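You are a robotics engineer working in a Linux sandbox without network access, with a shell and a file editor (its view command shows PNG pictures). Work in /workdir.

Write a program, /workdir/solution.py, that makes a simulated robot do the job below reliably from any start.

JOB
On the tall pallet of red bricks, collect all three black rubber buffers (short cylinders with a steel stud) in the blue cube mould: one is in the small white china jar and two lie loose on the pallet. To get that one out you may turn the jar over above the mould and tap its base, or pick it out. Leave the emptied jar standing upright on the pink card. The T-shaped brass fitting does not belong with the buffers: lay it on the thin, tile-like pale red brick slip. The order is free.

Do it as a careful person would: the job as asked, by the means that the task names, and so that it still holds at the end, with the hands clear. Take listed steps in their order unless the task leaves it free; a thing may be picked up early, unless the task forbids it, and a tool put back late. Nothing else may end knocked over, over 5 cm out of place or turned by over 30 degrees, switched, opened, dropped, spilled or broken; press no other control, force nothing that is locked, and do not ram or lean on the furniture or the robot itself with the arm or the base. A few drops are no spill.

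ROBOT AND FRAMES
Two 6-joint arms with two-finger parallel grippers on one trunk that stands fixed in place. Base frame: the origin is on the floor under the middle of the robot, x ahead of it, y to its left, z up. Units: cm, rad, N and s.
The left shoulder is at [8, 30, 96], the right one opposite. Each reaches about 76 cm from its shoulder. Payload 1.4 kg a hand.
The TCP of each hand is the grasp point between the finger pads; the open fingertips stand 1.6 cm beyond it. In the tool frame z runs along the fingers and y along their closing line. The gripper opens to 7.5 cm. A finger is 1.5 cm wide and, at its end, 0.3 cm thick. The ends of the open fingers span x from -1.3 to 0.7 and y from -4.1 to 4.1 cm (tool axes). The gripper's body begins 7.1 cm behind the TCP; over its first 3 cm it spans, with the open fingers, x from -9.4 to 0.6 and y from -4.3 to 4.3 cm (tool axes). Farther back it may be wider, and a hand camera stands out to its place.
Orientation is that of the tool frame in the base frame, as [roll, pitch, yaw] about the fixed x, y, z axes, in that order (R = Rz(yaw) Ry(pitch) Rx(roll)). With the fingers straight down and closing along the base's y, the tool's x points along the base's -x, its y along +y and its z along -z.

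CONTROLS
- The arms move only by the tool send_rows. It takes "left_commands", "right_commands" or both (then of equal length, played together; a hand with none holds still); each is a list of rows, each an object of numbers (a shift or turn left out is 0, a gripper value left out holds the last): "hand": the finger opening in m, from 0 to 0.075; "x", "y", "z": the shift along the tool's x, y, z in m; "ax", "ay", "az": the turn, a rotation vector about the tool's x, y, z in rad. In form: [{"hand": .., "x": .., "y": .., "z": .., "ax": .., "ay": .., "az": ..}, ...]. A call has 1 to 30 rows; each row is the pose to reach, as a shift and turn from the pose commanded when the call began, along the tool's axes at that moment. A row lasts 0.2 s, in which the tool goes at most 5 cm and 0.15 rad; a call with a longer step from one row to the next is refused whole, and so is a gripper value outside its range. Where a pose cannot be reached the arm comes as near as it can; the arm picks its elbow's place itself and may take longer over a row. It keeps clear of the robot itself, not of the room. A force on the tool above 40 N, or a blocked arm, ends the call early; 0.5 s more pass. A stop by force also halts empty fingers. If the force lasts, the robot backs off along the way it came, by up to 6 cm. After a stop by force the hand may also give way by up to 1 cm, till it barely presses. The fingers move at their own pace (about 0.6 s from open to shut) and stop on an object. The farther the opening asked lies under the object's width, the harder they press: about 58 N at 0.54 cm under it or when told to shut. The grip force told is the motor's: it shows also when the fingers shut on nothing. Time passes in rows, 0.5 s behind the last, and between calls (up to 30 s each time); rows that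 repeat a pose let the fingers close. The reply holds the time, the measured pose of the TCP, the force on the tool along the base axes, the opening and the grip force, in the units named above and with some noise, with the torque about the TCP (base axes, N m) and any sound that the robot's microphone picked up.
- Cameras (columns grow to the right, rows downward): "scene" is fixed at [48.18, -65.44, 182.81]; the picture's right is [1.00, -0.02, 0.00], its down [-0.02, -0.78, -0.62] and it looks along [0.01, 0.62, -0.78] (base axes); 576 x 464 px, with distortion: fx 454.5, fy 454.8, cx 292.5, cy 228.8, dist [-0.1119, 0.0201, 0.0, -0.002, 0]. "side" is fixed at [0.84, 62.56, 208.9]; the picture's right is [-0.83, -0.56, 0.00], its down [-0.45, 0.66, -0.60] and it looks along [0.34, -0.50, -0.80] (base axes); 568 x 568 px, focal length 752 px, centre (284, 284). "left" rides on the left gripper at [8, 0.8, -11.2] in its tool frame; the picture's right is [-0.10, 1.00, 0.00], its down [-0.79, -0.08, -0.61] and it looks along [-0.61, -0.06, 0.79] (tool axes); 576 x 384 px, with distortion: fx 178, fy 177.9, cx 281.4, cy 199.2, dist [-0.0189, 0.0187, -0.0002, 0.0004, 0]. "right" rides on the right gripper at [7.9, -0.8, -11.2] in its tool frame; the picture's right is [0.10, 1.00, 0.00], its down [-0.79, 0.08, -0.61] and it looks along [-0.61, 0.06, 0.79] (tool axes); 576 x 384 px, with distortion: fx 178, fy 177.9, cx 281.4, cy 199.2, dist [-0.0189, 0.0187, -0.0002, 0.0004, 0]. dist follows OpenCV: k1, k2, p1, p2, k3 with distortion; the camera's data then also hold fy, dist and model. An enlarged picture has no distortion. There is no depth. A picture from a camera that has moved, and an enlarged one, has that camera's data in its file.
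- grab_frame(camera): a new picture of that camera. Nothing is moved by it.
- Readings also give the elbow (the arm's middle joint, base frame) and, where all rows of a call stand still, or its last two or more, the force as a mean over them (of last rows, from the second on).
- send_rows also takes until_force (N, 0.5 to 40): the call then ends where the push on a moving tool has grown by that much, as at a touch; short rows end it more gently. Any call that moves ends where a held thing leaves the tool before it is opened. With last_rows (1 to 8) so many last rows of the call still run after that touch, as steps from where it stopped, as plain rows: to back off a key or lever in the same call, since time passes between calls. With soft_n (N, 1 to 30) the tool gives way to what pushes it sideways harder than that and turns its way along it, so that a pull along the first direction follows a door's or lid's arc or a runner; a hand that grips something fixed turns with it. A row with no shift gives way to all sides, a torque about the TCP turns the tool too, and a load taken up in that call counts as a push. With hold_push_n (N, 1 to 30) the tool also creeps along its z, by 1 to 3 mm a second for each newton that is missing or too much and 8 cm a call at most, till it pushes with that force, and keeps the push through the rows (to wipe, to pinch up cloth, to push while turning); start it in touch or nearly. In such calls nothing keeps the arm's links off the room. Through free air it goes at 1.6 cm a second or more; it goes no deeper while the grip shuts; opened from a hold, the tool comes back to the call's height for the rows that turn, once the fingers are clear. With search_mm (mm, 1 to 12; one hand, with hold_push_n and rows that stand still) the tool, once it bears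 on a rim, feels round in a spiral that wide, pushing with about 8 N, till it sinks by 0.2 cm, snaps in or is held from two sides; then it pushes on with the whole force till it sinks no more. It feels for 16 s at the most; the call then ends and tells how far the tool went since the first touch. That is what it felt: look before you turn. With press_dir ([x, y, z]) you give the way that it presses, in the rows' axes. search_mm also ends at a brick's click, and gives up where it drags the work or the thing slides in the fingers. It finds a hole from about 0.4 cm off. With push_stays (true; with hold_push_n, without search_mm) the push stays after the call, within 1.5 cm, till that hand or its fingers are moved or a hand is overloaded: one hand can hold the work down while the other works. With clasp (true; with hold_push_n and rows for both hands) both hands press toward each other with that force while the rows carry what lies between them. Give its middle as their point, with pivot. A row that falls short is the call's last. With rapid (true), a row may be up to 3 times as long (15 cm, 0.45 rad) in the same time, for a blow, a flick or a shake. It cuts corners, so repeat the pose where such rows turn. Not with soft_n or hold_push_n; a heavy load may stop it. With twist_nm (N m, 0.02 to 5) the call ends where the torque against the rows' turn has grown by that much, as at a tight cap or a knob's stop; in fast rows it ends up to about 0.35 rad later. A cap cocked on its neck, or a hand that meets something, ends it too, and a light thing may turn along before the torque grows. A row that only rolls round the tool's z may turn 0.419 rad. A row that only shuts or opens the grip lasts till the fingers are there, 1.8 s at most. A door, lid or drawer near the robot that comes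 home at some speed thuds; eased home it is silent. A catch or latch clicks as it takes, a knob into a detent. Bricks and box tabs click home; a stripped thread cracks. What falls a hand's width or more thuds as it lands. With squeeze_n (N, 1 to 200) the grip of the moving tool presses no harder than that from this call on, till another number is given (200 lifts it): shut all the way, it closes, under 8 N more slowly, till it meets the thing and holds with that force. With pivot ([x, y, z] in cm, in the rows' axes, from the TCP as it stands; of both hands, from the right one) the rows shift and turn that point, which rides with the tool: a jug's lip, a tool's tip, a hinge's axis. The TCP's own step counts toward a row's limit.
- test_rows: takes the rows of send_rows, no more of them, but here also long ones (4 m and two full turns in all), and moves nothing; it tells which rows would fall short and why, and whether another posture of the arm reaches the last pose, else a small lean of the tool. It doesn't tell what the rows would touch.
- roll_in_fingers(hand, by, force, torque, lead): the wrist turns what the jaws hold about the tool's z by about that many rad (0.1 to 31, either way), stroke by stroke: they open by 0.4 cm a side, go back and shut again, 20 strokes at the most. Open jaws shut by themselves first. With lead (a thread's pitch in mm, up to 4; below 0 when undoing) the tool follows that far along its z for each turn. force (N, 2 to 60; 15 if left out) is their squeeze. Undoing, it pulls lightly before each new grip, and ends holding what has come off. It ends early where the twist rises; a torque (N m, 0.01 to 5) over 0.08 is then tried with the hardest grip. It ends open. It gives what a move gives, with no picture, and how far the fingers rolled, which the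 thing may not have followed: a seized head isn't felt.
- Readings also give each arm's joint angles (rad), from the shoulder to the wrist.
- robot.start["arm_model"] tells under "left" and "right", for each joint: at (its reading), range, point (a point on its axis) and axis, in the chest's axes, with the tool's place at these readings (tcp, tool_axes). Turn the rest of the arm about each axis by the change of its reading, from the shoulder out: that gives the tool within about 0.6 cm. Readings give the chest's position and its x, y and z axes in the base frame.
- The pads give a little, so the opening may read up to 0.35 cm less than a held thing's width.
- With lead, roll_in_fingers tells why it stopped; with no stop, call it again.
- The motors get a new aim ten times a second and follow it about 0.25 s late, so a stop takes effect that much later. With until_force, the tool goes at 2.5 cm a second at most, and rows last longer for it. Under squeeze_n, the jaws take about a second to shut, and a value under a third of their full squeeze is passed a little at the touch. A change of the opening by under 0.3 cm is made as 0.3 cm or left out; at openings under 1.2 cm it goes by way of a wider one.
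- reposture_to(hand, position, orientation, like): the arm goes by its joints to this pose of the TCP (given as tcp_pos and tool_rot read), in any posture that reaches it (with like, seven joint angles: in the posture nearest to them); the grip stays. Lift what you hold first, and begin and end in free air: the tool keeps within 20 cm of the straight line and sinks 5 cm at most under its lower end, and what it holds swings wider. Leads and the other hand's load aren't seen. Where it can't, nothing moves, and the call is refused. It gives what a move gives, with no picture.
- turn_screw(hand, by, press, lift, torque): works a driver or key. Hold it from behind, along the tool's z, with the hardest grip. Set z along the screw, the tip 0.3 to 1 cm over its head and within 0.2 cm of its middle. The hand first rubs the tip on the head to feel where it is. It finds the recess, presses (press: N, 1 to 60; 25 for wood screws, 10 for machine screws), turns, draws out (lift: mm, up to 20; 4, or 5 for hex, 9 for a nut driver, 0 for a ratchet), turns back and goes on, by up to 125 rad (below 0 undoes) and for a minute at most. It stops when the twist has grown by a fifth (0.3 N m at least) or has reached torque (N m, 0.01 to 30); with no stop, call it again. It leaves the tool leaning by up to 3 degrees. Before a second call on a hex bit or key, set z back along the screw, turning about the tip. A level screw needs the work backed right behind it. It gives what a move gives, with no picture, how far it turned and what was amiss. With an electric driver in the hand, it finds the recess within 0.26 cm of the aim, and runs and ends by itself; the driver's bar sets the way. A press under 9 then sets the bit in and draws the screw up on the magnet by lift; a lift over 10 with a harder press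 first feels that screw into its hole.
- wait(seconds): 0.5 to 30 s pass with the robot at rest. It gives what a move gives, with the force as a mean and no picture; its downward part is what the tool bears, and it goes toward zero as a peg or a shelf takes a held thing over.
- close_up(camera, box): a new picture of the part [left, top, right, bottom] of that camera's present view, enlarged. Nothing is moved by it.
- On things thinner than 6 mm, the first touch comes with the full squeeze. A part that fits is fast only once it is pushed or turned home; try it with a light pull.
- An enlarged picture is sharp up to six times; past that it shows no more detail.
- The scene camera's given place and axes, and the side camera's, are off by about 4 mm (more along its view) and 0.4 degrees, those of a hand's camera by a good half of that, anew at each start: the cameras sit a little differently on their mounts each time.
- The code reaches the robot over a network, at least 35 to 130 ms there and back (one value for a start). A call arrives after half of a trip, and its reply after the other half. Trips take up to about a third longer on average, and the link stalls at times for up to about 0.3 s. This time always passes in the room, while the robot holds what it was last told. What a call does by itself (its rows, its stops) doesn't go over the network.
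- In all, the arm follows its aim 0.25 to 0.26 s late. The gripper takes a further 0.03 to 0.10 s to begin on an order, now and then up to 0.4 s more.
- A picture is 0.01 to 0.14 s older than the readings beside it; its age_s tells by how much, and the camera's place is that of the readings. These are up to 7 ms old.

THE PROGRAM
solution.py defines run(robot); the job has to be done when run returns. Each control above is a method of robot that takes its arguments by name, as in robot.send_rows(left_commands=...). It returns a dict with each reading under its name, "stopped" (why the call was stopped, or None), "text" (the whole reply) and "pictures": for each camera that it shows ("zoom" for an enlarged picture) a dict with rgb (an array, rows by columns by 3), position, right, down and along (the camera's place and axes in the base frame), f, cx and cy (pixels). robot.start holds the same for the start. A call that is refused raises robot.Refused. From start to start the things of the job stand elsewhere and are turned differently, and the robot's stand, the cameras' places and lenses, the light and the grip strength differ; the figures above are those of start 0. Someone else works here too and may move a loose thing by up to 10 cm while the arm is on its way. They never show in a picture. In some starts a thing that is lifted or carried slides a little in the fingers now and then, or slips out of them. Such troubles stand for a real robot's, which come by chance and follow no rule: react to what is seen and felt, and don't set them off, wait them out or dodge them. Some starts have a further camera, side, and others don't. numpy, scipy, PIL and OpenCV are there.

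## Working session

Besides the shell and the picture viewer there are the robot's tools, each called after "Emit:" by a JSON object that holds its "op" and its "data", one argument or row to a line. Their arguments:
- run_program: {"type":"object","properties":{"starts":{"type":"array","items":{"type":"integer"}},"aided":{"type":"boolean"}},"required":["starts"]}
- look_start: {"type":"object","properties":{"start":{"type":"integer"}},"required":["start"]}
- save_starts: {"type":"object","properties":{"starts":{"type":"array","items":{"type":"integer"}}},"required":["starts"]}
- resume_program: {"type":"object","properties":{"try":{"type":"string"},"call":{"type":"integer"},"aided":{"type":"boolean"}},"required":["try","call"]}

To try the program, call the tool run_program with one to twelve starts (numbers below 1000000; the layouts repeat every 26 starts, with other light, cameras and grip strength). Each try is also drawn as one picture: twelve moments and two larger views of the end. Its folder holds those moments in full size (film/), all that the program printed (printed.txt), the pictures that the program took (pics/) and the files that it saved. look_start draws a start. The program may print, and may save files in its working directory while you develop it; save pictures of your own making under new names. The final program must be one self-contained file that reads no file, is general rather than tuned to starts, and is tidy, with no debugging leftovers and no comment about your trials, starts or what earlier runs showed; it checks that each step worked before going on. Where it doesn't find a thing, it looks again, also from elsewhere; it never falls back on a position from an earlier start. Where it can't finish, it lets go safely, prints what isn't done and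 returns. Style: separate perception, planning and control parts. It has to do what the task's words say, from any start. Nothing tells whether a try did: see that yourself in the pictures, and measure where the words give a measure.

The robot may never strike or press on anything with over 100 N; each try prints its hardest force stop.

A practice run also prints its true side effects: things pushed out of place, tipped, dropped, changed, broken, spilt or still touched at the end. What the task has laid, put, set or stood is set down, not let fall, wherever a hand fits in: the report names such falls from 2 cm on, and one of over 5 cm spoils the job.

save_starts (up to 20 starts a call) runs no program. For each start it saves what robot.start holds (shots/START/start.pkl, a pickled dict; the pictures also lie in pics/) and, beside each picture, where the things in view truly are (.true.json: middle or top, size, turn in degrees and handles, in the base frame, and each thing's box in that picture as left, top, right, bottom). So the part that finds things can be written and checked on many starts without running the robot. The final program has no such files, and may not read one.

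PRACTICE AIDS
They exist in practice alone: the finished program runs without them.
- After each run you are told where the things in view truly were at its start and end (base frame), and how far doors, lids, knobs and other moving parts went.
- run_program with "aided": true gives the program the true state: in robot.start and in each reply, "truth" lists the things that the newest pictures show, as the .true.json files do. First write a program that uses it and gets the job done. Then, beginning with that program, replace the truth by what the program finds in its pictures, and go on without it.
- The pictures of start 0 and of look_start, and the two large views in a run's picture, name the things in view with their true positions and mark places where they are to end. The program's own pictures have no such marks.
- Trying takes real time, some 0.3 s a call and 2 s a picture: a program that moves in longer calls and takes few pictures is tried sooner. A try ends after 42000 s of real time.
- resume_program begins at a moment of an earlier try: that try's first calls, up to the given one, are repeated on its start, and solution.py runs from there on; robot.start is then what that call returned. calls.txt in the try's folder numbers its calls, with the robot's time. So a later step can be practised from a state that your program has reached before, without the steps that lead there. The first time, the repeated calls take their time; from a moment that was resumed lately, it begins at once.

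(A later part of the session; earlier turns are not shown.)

```bash
cd /workdir && cat dev/t2.py dev/t3.py dev/summ.py; ls start0/pics runs/005_start7 runs/005_start7/film; cat runs/005_start7/calls.txt | head -20
```

```text
exec(open('/workdir/dev/lib.py').read())
import kin
res={}
def jac(m,q):
    T=m.fk(q); return np.array([difference(m.fk(q+1e-4*e),T)/1e-4 for e in np.eye(6)]).T
DATA=[]
for n in (7,1,12):
    S=load_sights(f'runs/005_start{n}/log.pkl',n)
    st=pickle.load(open(f'shots/{n}/start.pkl','rb'))
    dq={'left':None,'right':None}
    for s in S:
        m=kin.ArmModel(st['arm_model'][s.side],np.array(st['chest position'])); q=s.q[m.keep]; J=jac(m,q)
        th=[t for t in true_things(s.truth) if t.shape is not THICK_BRICK]
        cs=np.r_[[0.7]*3,[3*DEG]*3]
        full=Sight(s.views[:1],s.mount)
        full.error=J@(dq[s.side] if dq[s.side] is not None else np.array([0,1,1,2,0,0])*DEG)
        fit_outlines(full,th,[np.zeros(6)]*len(th),cs,reaches=(3,2,1.5,1,.7) if dq[s.side] is None else (1.5,1,.7),obstacles=th)
        s.error=full.error
        seen=fit_outlines(s,th,[np.r_[.04,.04,0,0,0,.01]]*len(th),cs,reaches=COARSE_TO_FINE[2:],obstacles=th)
        d=np.linalg.solve(J,s.error); dq[s.side]=d
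        a=np.arctan2(s.mount[1,3]-m.points[0][1],s.mount[0,3]-6); Rz=turn(UP*a).T
        if len(sys.argv)>1: print(n,s.side[0],s.tag[:3],'r%.0f z%.0f'%(np.linalg.norm(s.mount[:2,3]-m.points[0][:2]),s.mount[2,3]),'t',Rz@s.error[:3],'w',(Rz@s.error[3:]/DEG).round(1),'q',(q/DEG).round().astype(int))
        DATA.append((n,s.side,q,s.mount,s.error,sum(seen*[t.support for t in th])))
        if len(s.views)<2: continue
        v=s.views[1]; cam=s.camera(v)
        for t,sn in zip(th,seen):
            if t.support<.5 or sn<.5: continue
            for i,(pts,nr,cue) in enumerate(outline_samples(v,cam,t,120)):
                px,dep=v.project(apply(t.pose,pts),cam); ok=v.shows(px,dep,12)&unobstructed(apply(t.pose,pts),cam[:3,3],[o for o in th if o is not t])
                if ok.sum()<3: continue
                k=v.focal[0]/dep[ok]; off,stg=find_edges(v,cue,px[ok],nr[ok],0.35*k)
                g=stg>.2
                res.setdefault((t.shape.name,i),[]).append(np.c_[pts[ok][g],(off/k)[g]])
pickle.dump(DATA,open('v/err.pkl','wb'))
for key,a in sorted(res.items()):
    a=np.concatenate(a); print(key,len(a),'med %.3f'%np.median(a[:,3]),'mad %.3f'%np.median(abs(a[:,3])),end='  ')
    if key[0] in('jar','mould','buffer'):
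        zs=np.round(a[:,2]*(2 if key[0]!='mould' else 0.7))/(2 if key[0]!='mould' else .7)
        print(' '.join('z%.1f:%.2f'%(z,np.median(a[zs==z,3])) for z in np.unique(zs) if (zs==z).sum()>8),end='')
        if key[0]=='mould':
            c=np.minimum(abs(a[:,0]),abs(a[:,1]))>4.6; top=a[:,2]>10.4
            print(' top corner %.2f side %.2f'%(np.median(a[c&top,3]),np.median(a[~c&top,3])),end='')
    print()
exec(open('/workdir/dev/lib.py').read())
def finger_shape(opening,sec,edge):
    parts=[]
    for sg in (1,-1):
        for rows in (sec[:3],sec[2:]):
            parts.append(np.array([[x,sg*(opening/2+y),z] for z,e,t in rows for x,y in ((edge,0),(edge,t),(e,0),(e,0.3))]))
    P=[Part(parts[0],'dark',(2,)),Part(parts[2],'dark',(3,)),Part(parts[1],'dark',(0,2)),Part(parts[3],'dark',(1,3))]
    return Shape('f',0,0,3,P,lambda p:np.full(p.shape[:-1],9.))
sec=np.array([[1.6,-0.55,0.25],[0,-1.9,0.55],[-2.85,-4.2,1.4],[-5.5,-7,2.2]])
L=pickle.load(open('runs/004_start7/log.pkl','rb'))
ims=[]
for i,l in enumerate(L):
    if l[0]=='Rz' and len(ims)<2:
        T=tool_of(L[i-1][3],'right'); v=View(l[2]['pictures']['zoom'],np.ones(3)); s=Sight([v],T)
        f=Thing(finger_shape(7.5,sec,.65),T)
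        im=draw(s,v,[f],3,(0,255,0))
        fit_outlines(s,[f],[np.zeros(6)],np.r_[.3,.3,.3,[.3*DEG]*3],reaches=(.7,.5,.3,.2))
        print(T[:3,:3].T@s.error[:3],f.support)
        ims.append(draw(s,v,[f],3,im=im)[600:,200:1600])
mont(ims,1,'v/a.png')
E_={'left':[],'right':[]}
for n in range(40):
    st=pickle.load(open(f'shots/{n}/start.pkl','rb'))
    for side in E_:
        T=tool_of(st,side); v=View(st['pictures'][side],np.ones(3)); s=Sight([v],T)
        f=Thing(finger_shape(7.5,sec,.65),T)
        fit_outlines(s,[f],[np.zeros(6)],np.r_[.3,.3,.3,[.3*DEG]*3],reaches=(.7,.5,.3,.2))
        E_[side].append(np.r_[v.camera[:3,:3].T@s.error[:3],f.support])
for k,a in E_.items():
    a=np.array(a); a=a[a[:,3]>.6]; print(k,len(a),a.mean(0),a.std(0),a.min(0),a.max(0))
import json,pickle,sys,glob,os
import numpy as np
for s in sorted(int(x) for x in os.listdir('shots')):
    st=pickle.load(open(f'shots/{s}/start.pkl','rb'))
    th={}
    for c in st['pictures']:
        for t in json.load(open(f'shots/{s}/pics/000_{c}.true.json'))['things']:
            th[(t['name'],tuple(t['centre']))]=t
    print('==',s,list(st['pictures']),'scene',st['pictures']['scene']['position'],st['pictures']['scene']['f'],st['pictures']['scene']['rgb'].shape,'chest',st['chest position'],'L',st['left_tcp_pos'])
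    for k,t in sorted(th.items()):
        if t['name']=='facing brick': continue
        print('    ',t['name'],t['centre'],t['size'],t['yaw'],t['tilt'],t['foot_top_z'])
runs/005_start7:
calls.txt
film
film.png
log.pkl
pics
printed.txt
solution.py

runs/005_start7/film:
00_0s.png
01_6s.png
02_12s.png
03_17s.png
04_22s.png
05_28s.png
06_28s.png
07_33s.png
08_40s.png
09_46s.png
10_51s.png
11_55s.png

start0/pics:
000_left.json
000_left.png
000_right.json
000_right.png
000_scene.json
000_scene.png
000_side.json
000_side.png
1 1.4 s send_rows
2 3.4 s send_rows
3 4.7 s send_rows
4 6.5 s send_rows
5 8.7 s send_rows
6 8.7 s grab_frame
7 8.8 s close_up
8 10.4 s send_rows
9 10.4 s grab_frame
10 10.5 s close_up
11 11.7 s send_rows
12 11.7 s grab_frame
13 11.8 s close_up
14 13.6 s send_rows
15 13.7 s grab_frame
16 13.7 s close_up
17 15.3 s send_rows
18 15.3 s grab_frame
19 15.4 s close_up
20 17.0 s send_rows
```

View /workdir/start0/pics/000_scene.png

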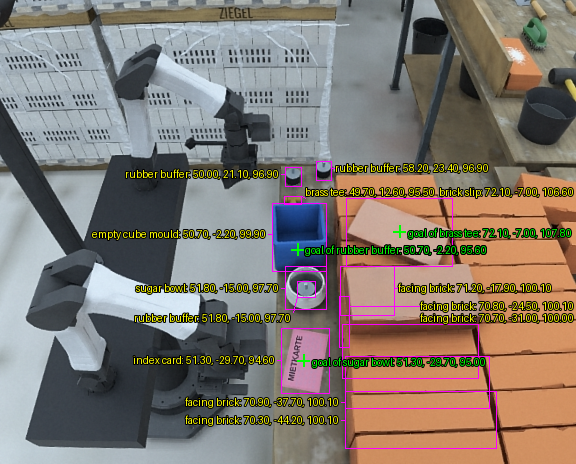

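View /workdir/start0/pics/000_side.png

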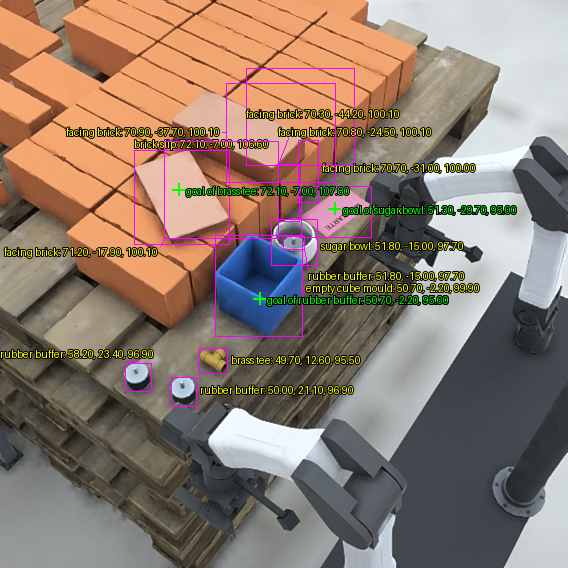

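```bash
cd /workdir && python dev/t2.py v | head -90; python - <<'E'
import pickle
st=pickle.load(open('shots/0/start.pkl','rb'))
print(st['arm_model']['left']); print(st.keys())
L=pickle.load(open('runs/005_start7/log.pkl','rb'))
print(L[1][3]['text'][:1500])
E
grep -i -h "short" -r runs/*/printed.txt | head
```

```text
7 l buf r42 z111 t [-0.11  0.61 -0.56] w [ 1.   3.8 -1.9] q [ 3 25 44 81 91  1]
7 l buf r46 z105 t [-0.22  0.39 -0.55] w [ 0.9  4.1 -2.1] q [ 3 37 39 80 90  0]
7 l buf r46 z103 t [-0.29  0.43 -0.46] w [ 0.7  4.  -2.1] q [ 3 40 40 80 90  0]
7 l buf r42 z110 t [-0.12  0.55 -0.59] w [ 0.9  4.  -2. ] q [ 3 27 43 82 90  0]
7 l buf r50 z111 t [-0.07  0.65 -1.04] w [ 1.2  3.9 -1.1] q [ 5 31 41 66 90  0]
7 l buf r54 z105 t [-0.24  0.6  -1.1 ] w [ 1.4  3.9 -0.9] q [ 5 40 40 60 90  0]
7 l buf r54 z103 t [-0.55  0.61 -1.13] w [ 0.8  3.9 -1.5] q [ 5 45 36 63 90  0]
7 l buf r50 z110 t [-0.09  0.61 -1.07] w [ 1.3  3.9 -1.2] q [ 5 33 40 66 90  0]
7 l tee r44 z109 t [-0.18  0.58 -0.48] w [ 1.4  4.2 -1.7] q [14 30 41 81 90  0]
7 l tee r48 z104 t [-0.35  0.64 -0.5 ] w [ 1.3  3.9 -1.7] q [14 39 39 76 90  0]
7 l tee r44 z113 t [-0.08  0.51 -0.69] w [ 1.8  4.1 -1.4] q [14 27 39 79 90  0]
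7 l mou r46 z115 t [-0.    0.88 -0.95] w [ 2.1  4.2 -1. ] q [28 25 40 71 90  0]
7 l mou r52 z112 t [-0.16  0.73 -1.05] w [ 2.6  4.  -1.1] q [28 34 37 63 90  0]
7 l mou r53 z119 t [ 0.27  0.54 -1.27] w [ 3.5  4.  -0.8] q [28 28 37 55 90  0]
7 l sli r57 z123 t [ 0.47  0.54 -1.4 ] w [ 3.   3.9 -0.8] q [25 29 39 37 90  0]
7 r mou r52 z116 t [-0.1  -1.21 -1.16] w [-1.4  5.8  1.2] q [37 29 40 57 90  0]
7 r mou r58 z112 t [-0.18 -0.98 -1.63] w [-1.5  6.1  1.4] q [37 37 39 46 90  0]
7 r sli r57 z123 t [ 0.41 -0.87 -1.57] w [-1.7  6.2  2.5] q [24 28 40 38 90  0]
7 r jar r49 z114 t [-0.19 -0.5  -1.33] w [-0.6  5.4  1.9] q [23 29 39 67 90  0]
7 r jar r51 z109 t [-0.18 -0.71 -1.32] w [0.2 6.  2.2] q [23 33 42 65 90  0]
7 r jar r51 z105 t [-0.38 -0.54 -1.33] w [0.3 6.7 2.3] q [23 39 40 68 90  0]
7 r jar r39 z104 t [ 0.39 -0.87 -0.15] w [1.3 6.1 2. ] q [24  1 95 45 90  0]
7 r car r45 z109 t [-0.16 -0.15 -1.14] w [0.7 6.3 2.6] q [ 9 32 39 79 90 -1]
7 r car r47 z104 t [-0.45 -0.18 -1.14] w [0.9 5.9 2.5] q [ 9 39 40 77 90  0]
1 l buf r50 z111 t [-0.31  0.41 -0.28] w [ 2.5  2.4 -4.1] q [ 8 31 41 67 90  1]
1 l buf r53 z105 t [-0.37  0.38 -0.36] w [ 2.3  2.5 -4.1] q [ 8 41 38 63 90  0]
1 l buf r53 z103 t [-0.41  0.3  -0.27] w [ 2.1  2.4 -4.1] q [ 8 42 40 63 90  0]
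1 l buf r50 z110 t [-0.31  0.29 -0.35] w [ 2.3  2.5 -4.3] q [ 8 32 39 68 90  0]
1 l buf r64 z111 t [ 0.    0.44 -0.9 ] w [ 3.7  3.6 -2.7] q [ 9 45 35 34 90  0]
1 l buf r68 z105 t [-0.12  0.25 -1.08] w [ 4.8  2.9 -3.9] q [ 9 50 40 21 90  0]
1 l buf r68 z103 t [-0.29  0.29 -1.03] w [ 4.6  3.  -4.3] q [ 9 52 40 22 90  0]
1 l buf r64 z110 t [-0.07  0.45 -1.26] w [ 3.6  2.5 -2.7] q [ 9 46 35 34 90  0]
1 l tee r44 z109 t [-0.37  0.36  0.06] w [ 2.   2.5 -4.6] q [23 31 40 82 90  0]
1 l tee r48 z104 t [-0.46  0.48  0.09] w [ 1.7  2.4 -4.6] q [23 38 40 76 90  0]
1 l tee r44 z113 t [-0.38  0.34 -0.09] w [ 2.6  2.4 -4.2] q [23 27 39 79 90  0]
1 l mou r49 z116 t [-0.27  0.53 -0.36] w [ 3.6  2.9 -3.7] q [34 27 39 65 90  0]
1 l mou r55 z112 t [-0.29  0.52 -0.71] w [ 3.9  2.7 -3.4] q [34 34 40 54 90  0]
1 l mou r55 z119 t [-0.34  0.49 -0.8 ] w [ 5.   2.4 -2.9] q [34 30 38 48 90  0]
1 l sli r61 z123 t [ 0.15  0.15 -0.94] w [ 5.5  2.8 -1.8] q [31 34 39 26 90  0]
1 r mou r48 z116 t [0.57 0.51 0.  ] w [-0.9  4.2 -3.2] q [33 26 39 66 91  1]
1 r mou r54 z112 t [ 0.    0.22 -0.12] w [ 1.3  1.3 -2.9] q [33 33 41 55 90  0]
1 r sli r54 z123 t [ 0.33  0.31 -0.16] w [ 2.4  0.6 -1.8] q [17 26 37 48 90  0]
1 r jar r46 z114 t [-0.03  0.27 -0.15] w [ 1.3  0.5 -2.8] q [16 27 39 74 90  0]
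1 r jar r48 z109 t [ 0.    0.24 -0.12] w [ 0.9  0.7 -3.1] q [16 34 36 75 90  0]
1 r jar r48 z105 t [-0.04  0.21 -0.15] w [ 0.6  0.6 -3.3] q [16 39 37 77 90  0]
1 r jar r36 z105 t [ 0.07 -0.12 -0.25] w [ 1.5  0.5 -2.3] q [16 -4 99 48 90  0]
1 r car r42 z109 t [ 0.15  0.25 -0.22] w [ 0.7  0.7 -3.1] q [-3 27 46 81 90  0]
1 r car r44 z104 t [ 0.14  0.05 -0.18] w [ 0.2  0.7 -3.4] q [-3 37 41 84 90  0]
12 l buf r45 z111 t [-1.17 -2.74 -2.39] w [ 2.  -0.2  4.5] q [ 3 30 38 80 90  0]
12 l buf r48 z105 t [-2.5  -3.85 -1.69] w [ 4.6 -3.   9.1] q [ 3 38 39 75 90  0]
12 l buf r49 z103 t [-0.88 -2.68 -2.04] w [ 2.2 -2.1  7.3] q [ 3 41 38 76 90  0]
12 l buf r45 z110 t [0.05 0.22 0.22] w [-0.4 -0.5 -1.2] q [ 3 31 37 80 90  0]
12 l buf r53 z111 t [0.22 0.32 0.17] w [-0.4 -0.2 -1.7] q [ 6 35 36 62 90  0]
12 l buf r57 z105 t [0.19 0.31 0.01] w [-1.1  0.2 -1.6] q [ 6 42 40 54 90  0]
12 l buf r57 z103 t [0.15 0.17 0.04] w [-0.6 -0.2 -1.6] q [ 6 46 36 56 90  0]
12 l buf r53 z110 t [0.32 0.29 0.02] w [-0.6 -0.1 -1.4] q [ 6 37 36 62 90  0]
12 l tee r46 z110 t [-0.03  0.01  0.26] w [-0.1 -0.6 -0.9] q [14 34 34 81 90  0]
12 l tee r50 z104 t [-0.07  0.15  0.1 ] w [-0.5 -1.  -1.2] q [14 39 40 72 90  0]
12 l tee r46 z113 t [ 0.01 -0.01  0.33] w [ 0.1 -0.5 -1.1] q [14 28 38 75 90  0]
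12 l mou r47 z115 t [ 0.22 -0.2   0.16] w [ 0.4 -0.4 -1. ] q [28 25 40 69 90  0]
12 l mou r53 z112 t [ 0.12 -0.33  0.11] w [ 0.7 -0.7 -1.3] q [28 33 38 61 90  0]
12 l mou r54 z119 t [-0.32 -0.44  0.24] w [ 1.  -0.9 -1. ] q [28 29 37 54 90  0]
12 l sli r58 z123 t [-0.27 -0.48  0.52] w [ 1.3 -0.7 -1. ] q [27 30 40 34 90  0]
12 r mou r53 z116 t [ 2.78 -0.41 -2.46] w [-0.1  4.4  1.2] q [36 30 37 58 90  0]
12 r mou r58 z112 t [ 1.84 -0.04 -2.06] w [-2.1  3.3  1.3] q [36 38 38 46 90  0]
12 r sli r56 z122 t [ 0.51 -0.2  -0.3 ] w [-4.3  2.6  1.7] q [22 29 39 42 90  0]
12 r jar r48 z114 t [ 0.43 -0.11 -0.48] w [-3.8  2.2  1.8] q [23 28 39 69 90  0]
12 r jar r50 z109 t [ 0.7  -0.15 -0.65] w [-3.5  3.3  2.1] q [23 34 39 68 90  0]
12 r jar r50 z105 t [ 0.55 -0.16 -0.55] w [-2.9  3.   2.6] q [23 39 37 72 90  0]
12 r jar r38 z104 t [ 1.77 -0.5   1.87] w [-2.3  1.6  1.8] q [24 -1 97 45 90  0]
12 r car r43 z109 t [ 0.46  0.07 -0.28] w [-2.5  2.4  3.3] q [ 9 29 44 81 90  0]
12 r car r45 z104 t [ 0.39  0.1  -0.27] w [-2.2  2.4  3.4] q [ 9 39 39 82 90  0]
('buffer', 0) 2738 med 0.015 mad 0.018  z3.0:0.01
('buffer', 1) 1619 med 0.017 mad 0.023  z0.0:0.00 z0.5:0.03 z1.0:0.04 z1.5:0.03 z2.0:0.03 z2.5:0.04
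('card', 0) 766 med -0.004 mad 0.008  
('jar', 0) 1577 med 0.012 mad 0.028  z0.0:-0.01 z0.5:-0.03 z1.0:-0.00 z1.5:-0.01 z2.0:0.04 z2.5:0.00 z3.0:0.02 z3.5:0.01 z4.0:0.01 z4.5:-0.03 z5.0:-0.07 z5.5:-0.07 z6.0:0.06 z6.5:0.04
('jar', 1) 1381 med 0.026 mad 0.033  z6.5:0.03
('mould', 0) 762 med -0.003 mad 0.029  z0.0:-0.00 z1.4:-0.03 z2.9:-0.04 z4.3:-0.03 z5.7:-0.03 z7.1:-0.03 z8.6:-0.04 z10.0:-0.01 z11.4:0.04 top corner -0.00 side 0.02
('mould', 1) 753 med 0.016 mad 0.022  z11.4:0.02 top corner -0.04 side 0.02
('slip', 0) 700 med 0.005 mad 0.015  
('tee', 0) 281 med -0.023 mad 0.026  
('tee', 1) 12 med -0.023 mad 0.023  
('tee', 2) 894 med -0.023 mad 0.024  
('tee', 3) 672 med -0.022 mad 0.022  
('tee', 4) 757 med -0.005 mad 0.017  
{'at': [0.00541, 0.13753, 0.0, 2.0649, 0.9334, 1.56626, -0.00436], 'range': [[-2.58309, 3.01942], [-1.53589, 2.05949], [0.0, 0.0], [0.03491, 3.05433], [-1.53589, 1.53589], [0.03491, 3.10669], [-2.05949, 2.05949]], 'point': [[6.0, 30.0, -4.09], [8.0, 29.99, 0.0], [8.0, 29.99, 0.0], [11.62, 29.97, 26.15], [34.93, 29.84, 16.53], [38.93, 29.82, 9.15], [35.0, 29.82, 5.6]], 'axis': [[0.0, 0.0, -1.0], [0.0055, 1.0, 0.0], [0.0, 0.0, 0.0], [0.0055, 1.0, 0.0], [0.0055, 1.0, 0.0], [1.0, -0.0055, 0.0058], [-0.0058, 0.0046, 1.0]], 'slides': [False, False, False, False, False, False, False], 'tcp': [30.67, 29.81, -7.53], 'tool_axes': [[-0.9999, 0.0098, -0.0058], [0.0099, 0.9999, -0.0045], [0.0058, -0.0046, -1.0]]}
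dict_keys(['stopped', 'text', 'clock', 'left_tcp_pos', 'left_tool_rot', 'left_force', 'left_torque', 'left_gripper_width', 'left_finger_force', 'left_joint angles', 'left_elbow', 'right_tcp_pos', 'right_tool_rot', 'right_force', 'right_torque', 'right_gripper_width', 'right_finger_force', 'right_joint angles', 'right_elbow', 'chest position', 'chest axes', 'pictures', 'arm_model'])
clock: 8.7
left_tcp_pos: [48.04, 27.88, 110.83]
left_tool_rot: [3.138, 0.508, 3.098]
left_force: [-5.1, 1.3, -4.4]
left_mean force: [-3.76, 0.58, -3.94]
left_torque: [0.0, -0.03, 0.04]
left_gripper_width: 7.5
left_finger_force: 0.2
left_joint angles: [0.052, 0.445, 0.0, 0.771, 1.417, 1.58, 0.009]
left_elbow: [19.31, 29.29, 119.79]
right_tcp_pos: [33.87, -30.24, 115.33]
right_tool_rot: [-3.136, 0.764, 3.136]
right_force: [-0.3, 0.3, -2.2]
right_mean force: [0.59, 0.32, -1.8]
right_torque: [-0.09, 0.05, 0.03]
right_gripper_width: 7.5
right_finger_force: 0.1
right_joint angles: [-0.007, -0.312, 0.0, 1.506, 1.185, 1.574, -0.002]
right_elbow: [-0.09, -29.99, 121.08]
left joints allow a turn about the tool's z of: [2.094, -2.094]
chest position: [0.01, 0.0, 95.98]
chest axes: [[1.0, 0.0, 0.0], [0.0, 1.0, 0.0], [0.0, 0.0, 1.0]]
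{'stopped': None, 'text': 'left hand would fall short: row 4, 5, 6, 7 (row 4: joint 4 at its end (1 is at the shoulder); short by 1.8 cm and 0.0 rad; no clear posture reaches the last pose from here; it does with the tool turned by [0.0, -0.524, 0.0] rad about the base axes)', 'left hand would fall short': 'row 4, 5, 6, 7 (row 4: joint 4 at its end (1 is at the shoulder); short by 1.8 cm and 0.0 rad; no clear posture reaches the last pose from here; it does with the tool turned by [0.0, -0.524, 0.0] rad about the base axes)', 'truth': [{'name': 'rubber buffer', 'centre': [52.8, -9.5, 97.7], 'size': [3.9, 3.9, 4.8], 'yaw': 90.0, 'tilt': 0, 'foot_top_z': [95.3, 100.1]}, {'name': 'empty cube mould', 'centre': [52.4, 5.5, 99.9], 'size': [11.6, 11.6, 10.8], 'yaw': 90.0, 'tilt': 0, 'foot_top_z': [94.5, 105.3]}, {'name': 'rubber buffer', 'centre': [52.0, 27.5, 96.9], 'size': [3.9, 3.9, 4.8], 'yaw': 90.0, 'tilt': 0, 'foot_top_z': [94.5, 99.3]}, {'name': 'rubber buffer', 'centre': [60.1, 25.0, 96.9], 'size': [3.9, 3.9, 4.8], 'yaw': 90.0, 'tilt': 0, 'foot_top_z': [94.5, 99.3]}, {'name': 'sugar bowl', 'centre': [52.8, -9.5, 97.7], 'size': [8.9, 8.9, 6.5], 'yaw': 90.0, 'tilt': 0, 'foot_top_z': [94.5, 101.0]}, {'name': 'index card', 'centre': [52.7, -22.5, 94.6], 'size': [12.7, 7.6, 0.2], 'yaw': 90.0, 'tilt': 0, 'foot_top_z': [94.5, 94.7]}, {'name': 'brass tee', 'centre': [52.3, 18.5, 95.5], 'size': [4.7, 3.4, 2.1], 'yaw': 90.0, 'tilt': 0, 'foot_top_z': [94.5, 96.6]}, {'name': 'brick slip', 'centre': [72.8, -1.1, 106.6], 'size': [20.0, 11.2, 1.8], 'yaw': 151.0, 'tilt': 0, 'foot_top_z': [105.7, 107.5]}, {'name': 'facing brick', 'centre': [71.9, -25.2, 100.0], 'size': [23.8, 11.0, 6.4], 'yaw': 180.0, 'tilt': 90, 'foot_top_z': [94.5, 105.5]}, {'name': 'facing brick', 'centre': [72.2, -31.8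, 100.1], 'size': [23.8, 11.2, 6.4], 'yaw': 179.0, 'tilt': 90, 'foot_top_z': [94.5, 105.7]}, {'name': 'facing brick', 'centre': [71.8, -38.4, 100.1], 'size': [23.8, 11.2, 6.4], 'yaw': 180.0, 'tilt': 90, 'foot_top_z': [94.5, 105.7]}, {'name': 'facing brick', 'centre': [71.9, -18.6, 100.1], 'size': [23.8, 11.2, 6.4], 'yaw': 179.0, 'tilt': 90, 'foot_top_z': [94.5, 105.7]}], 'pictures': {}}
```

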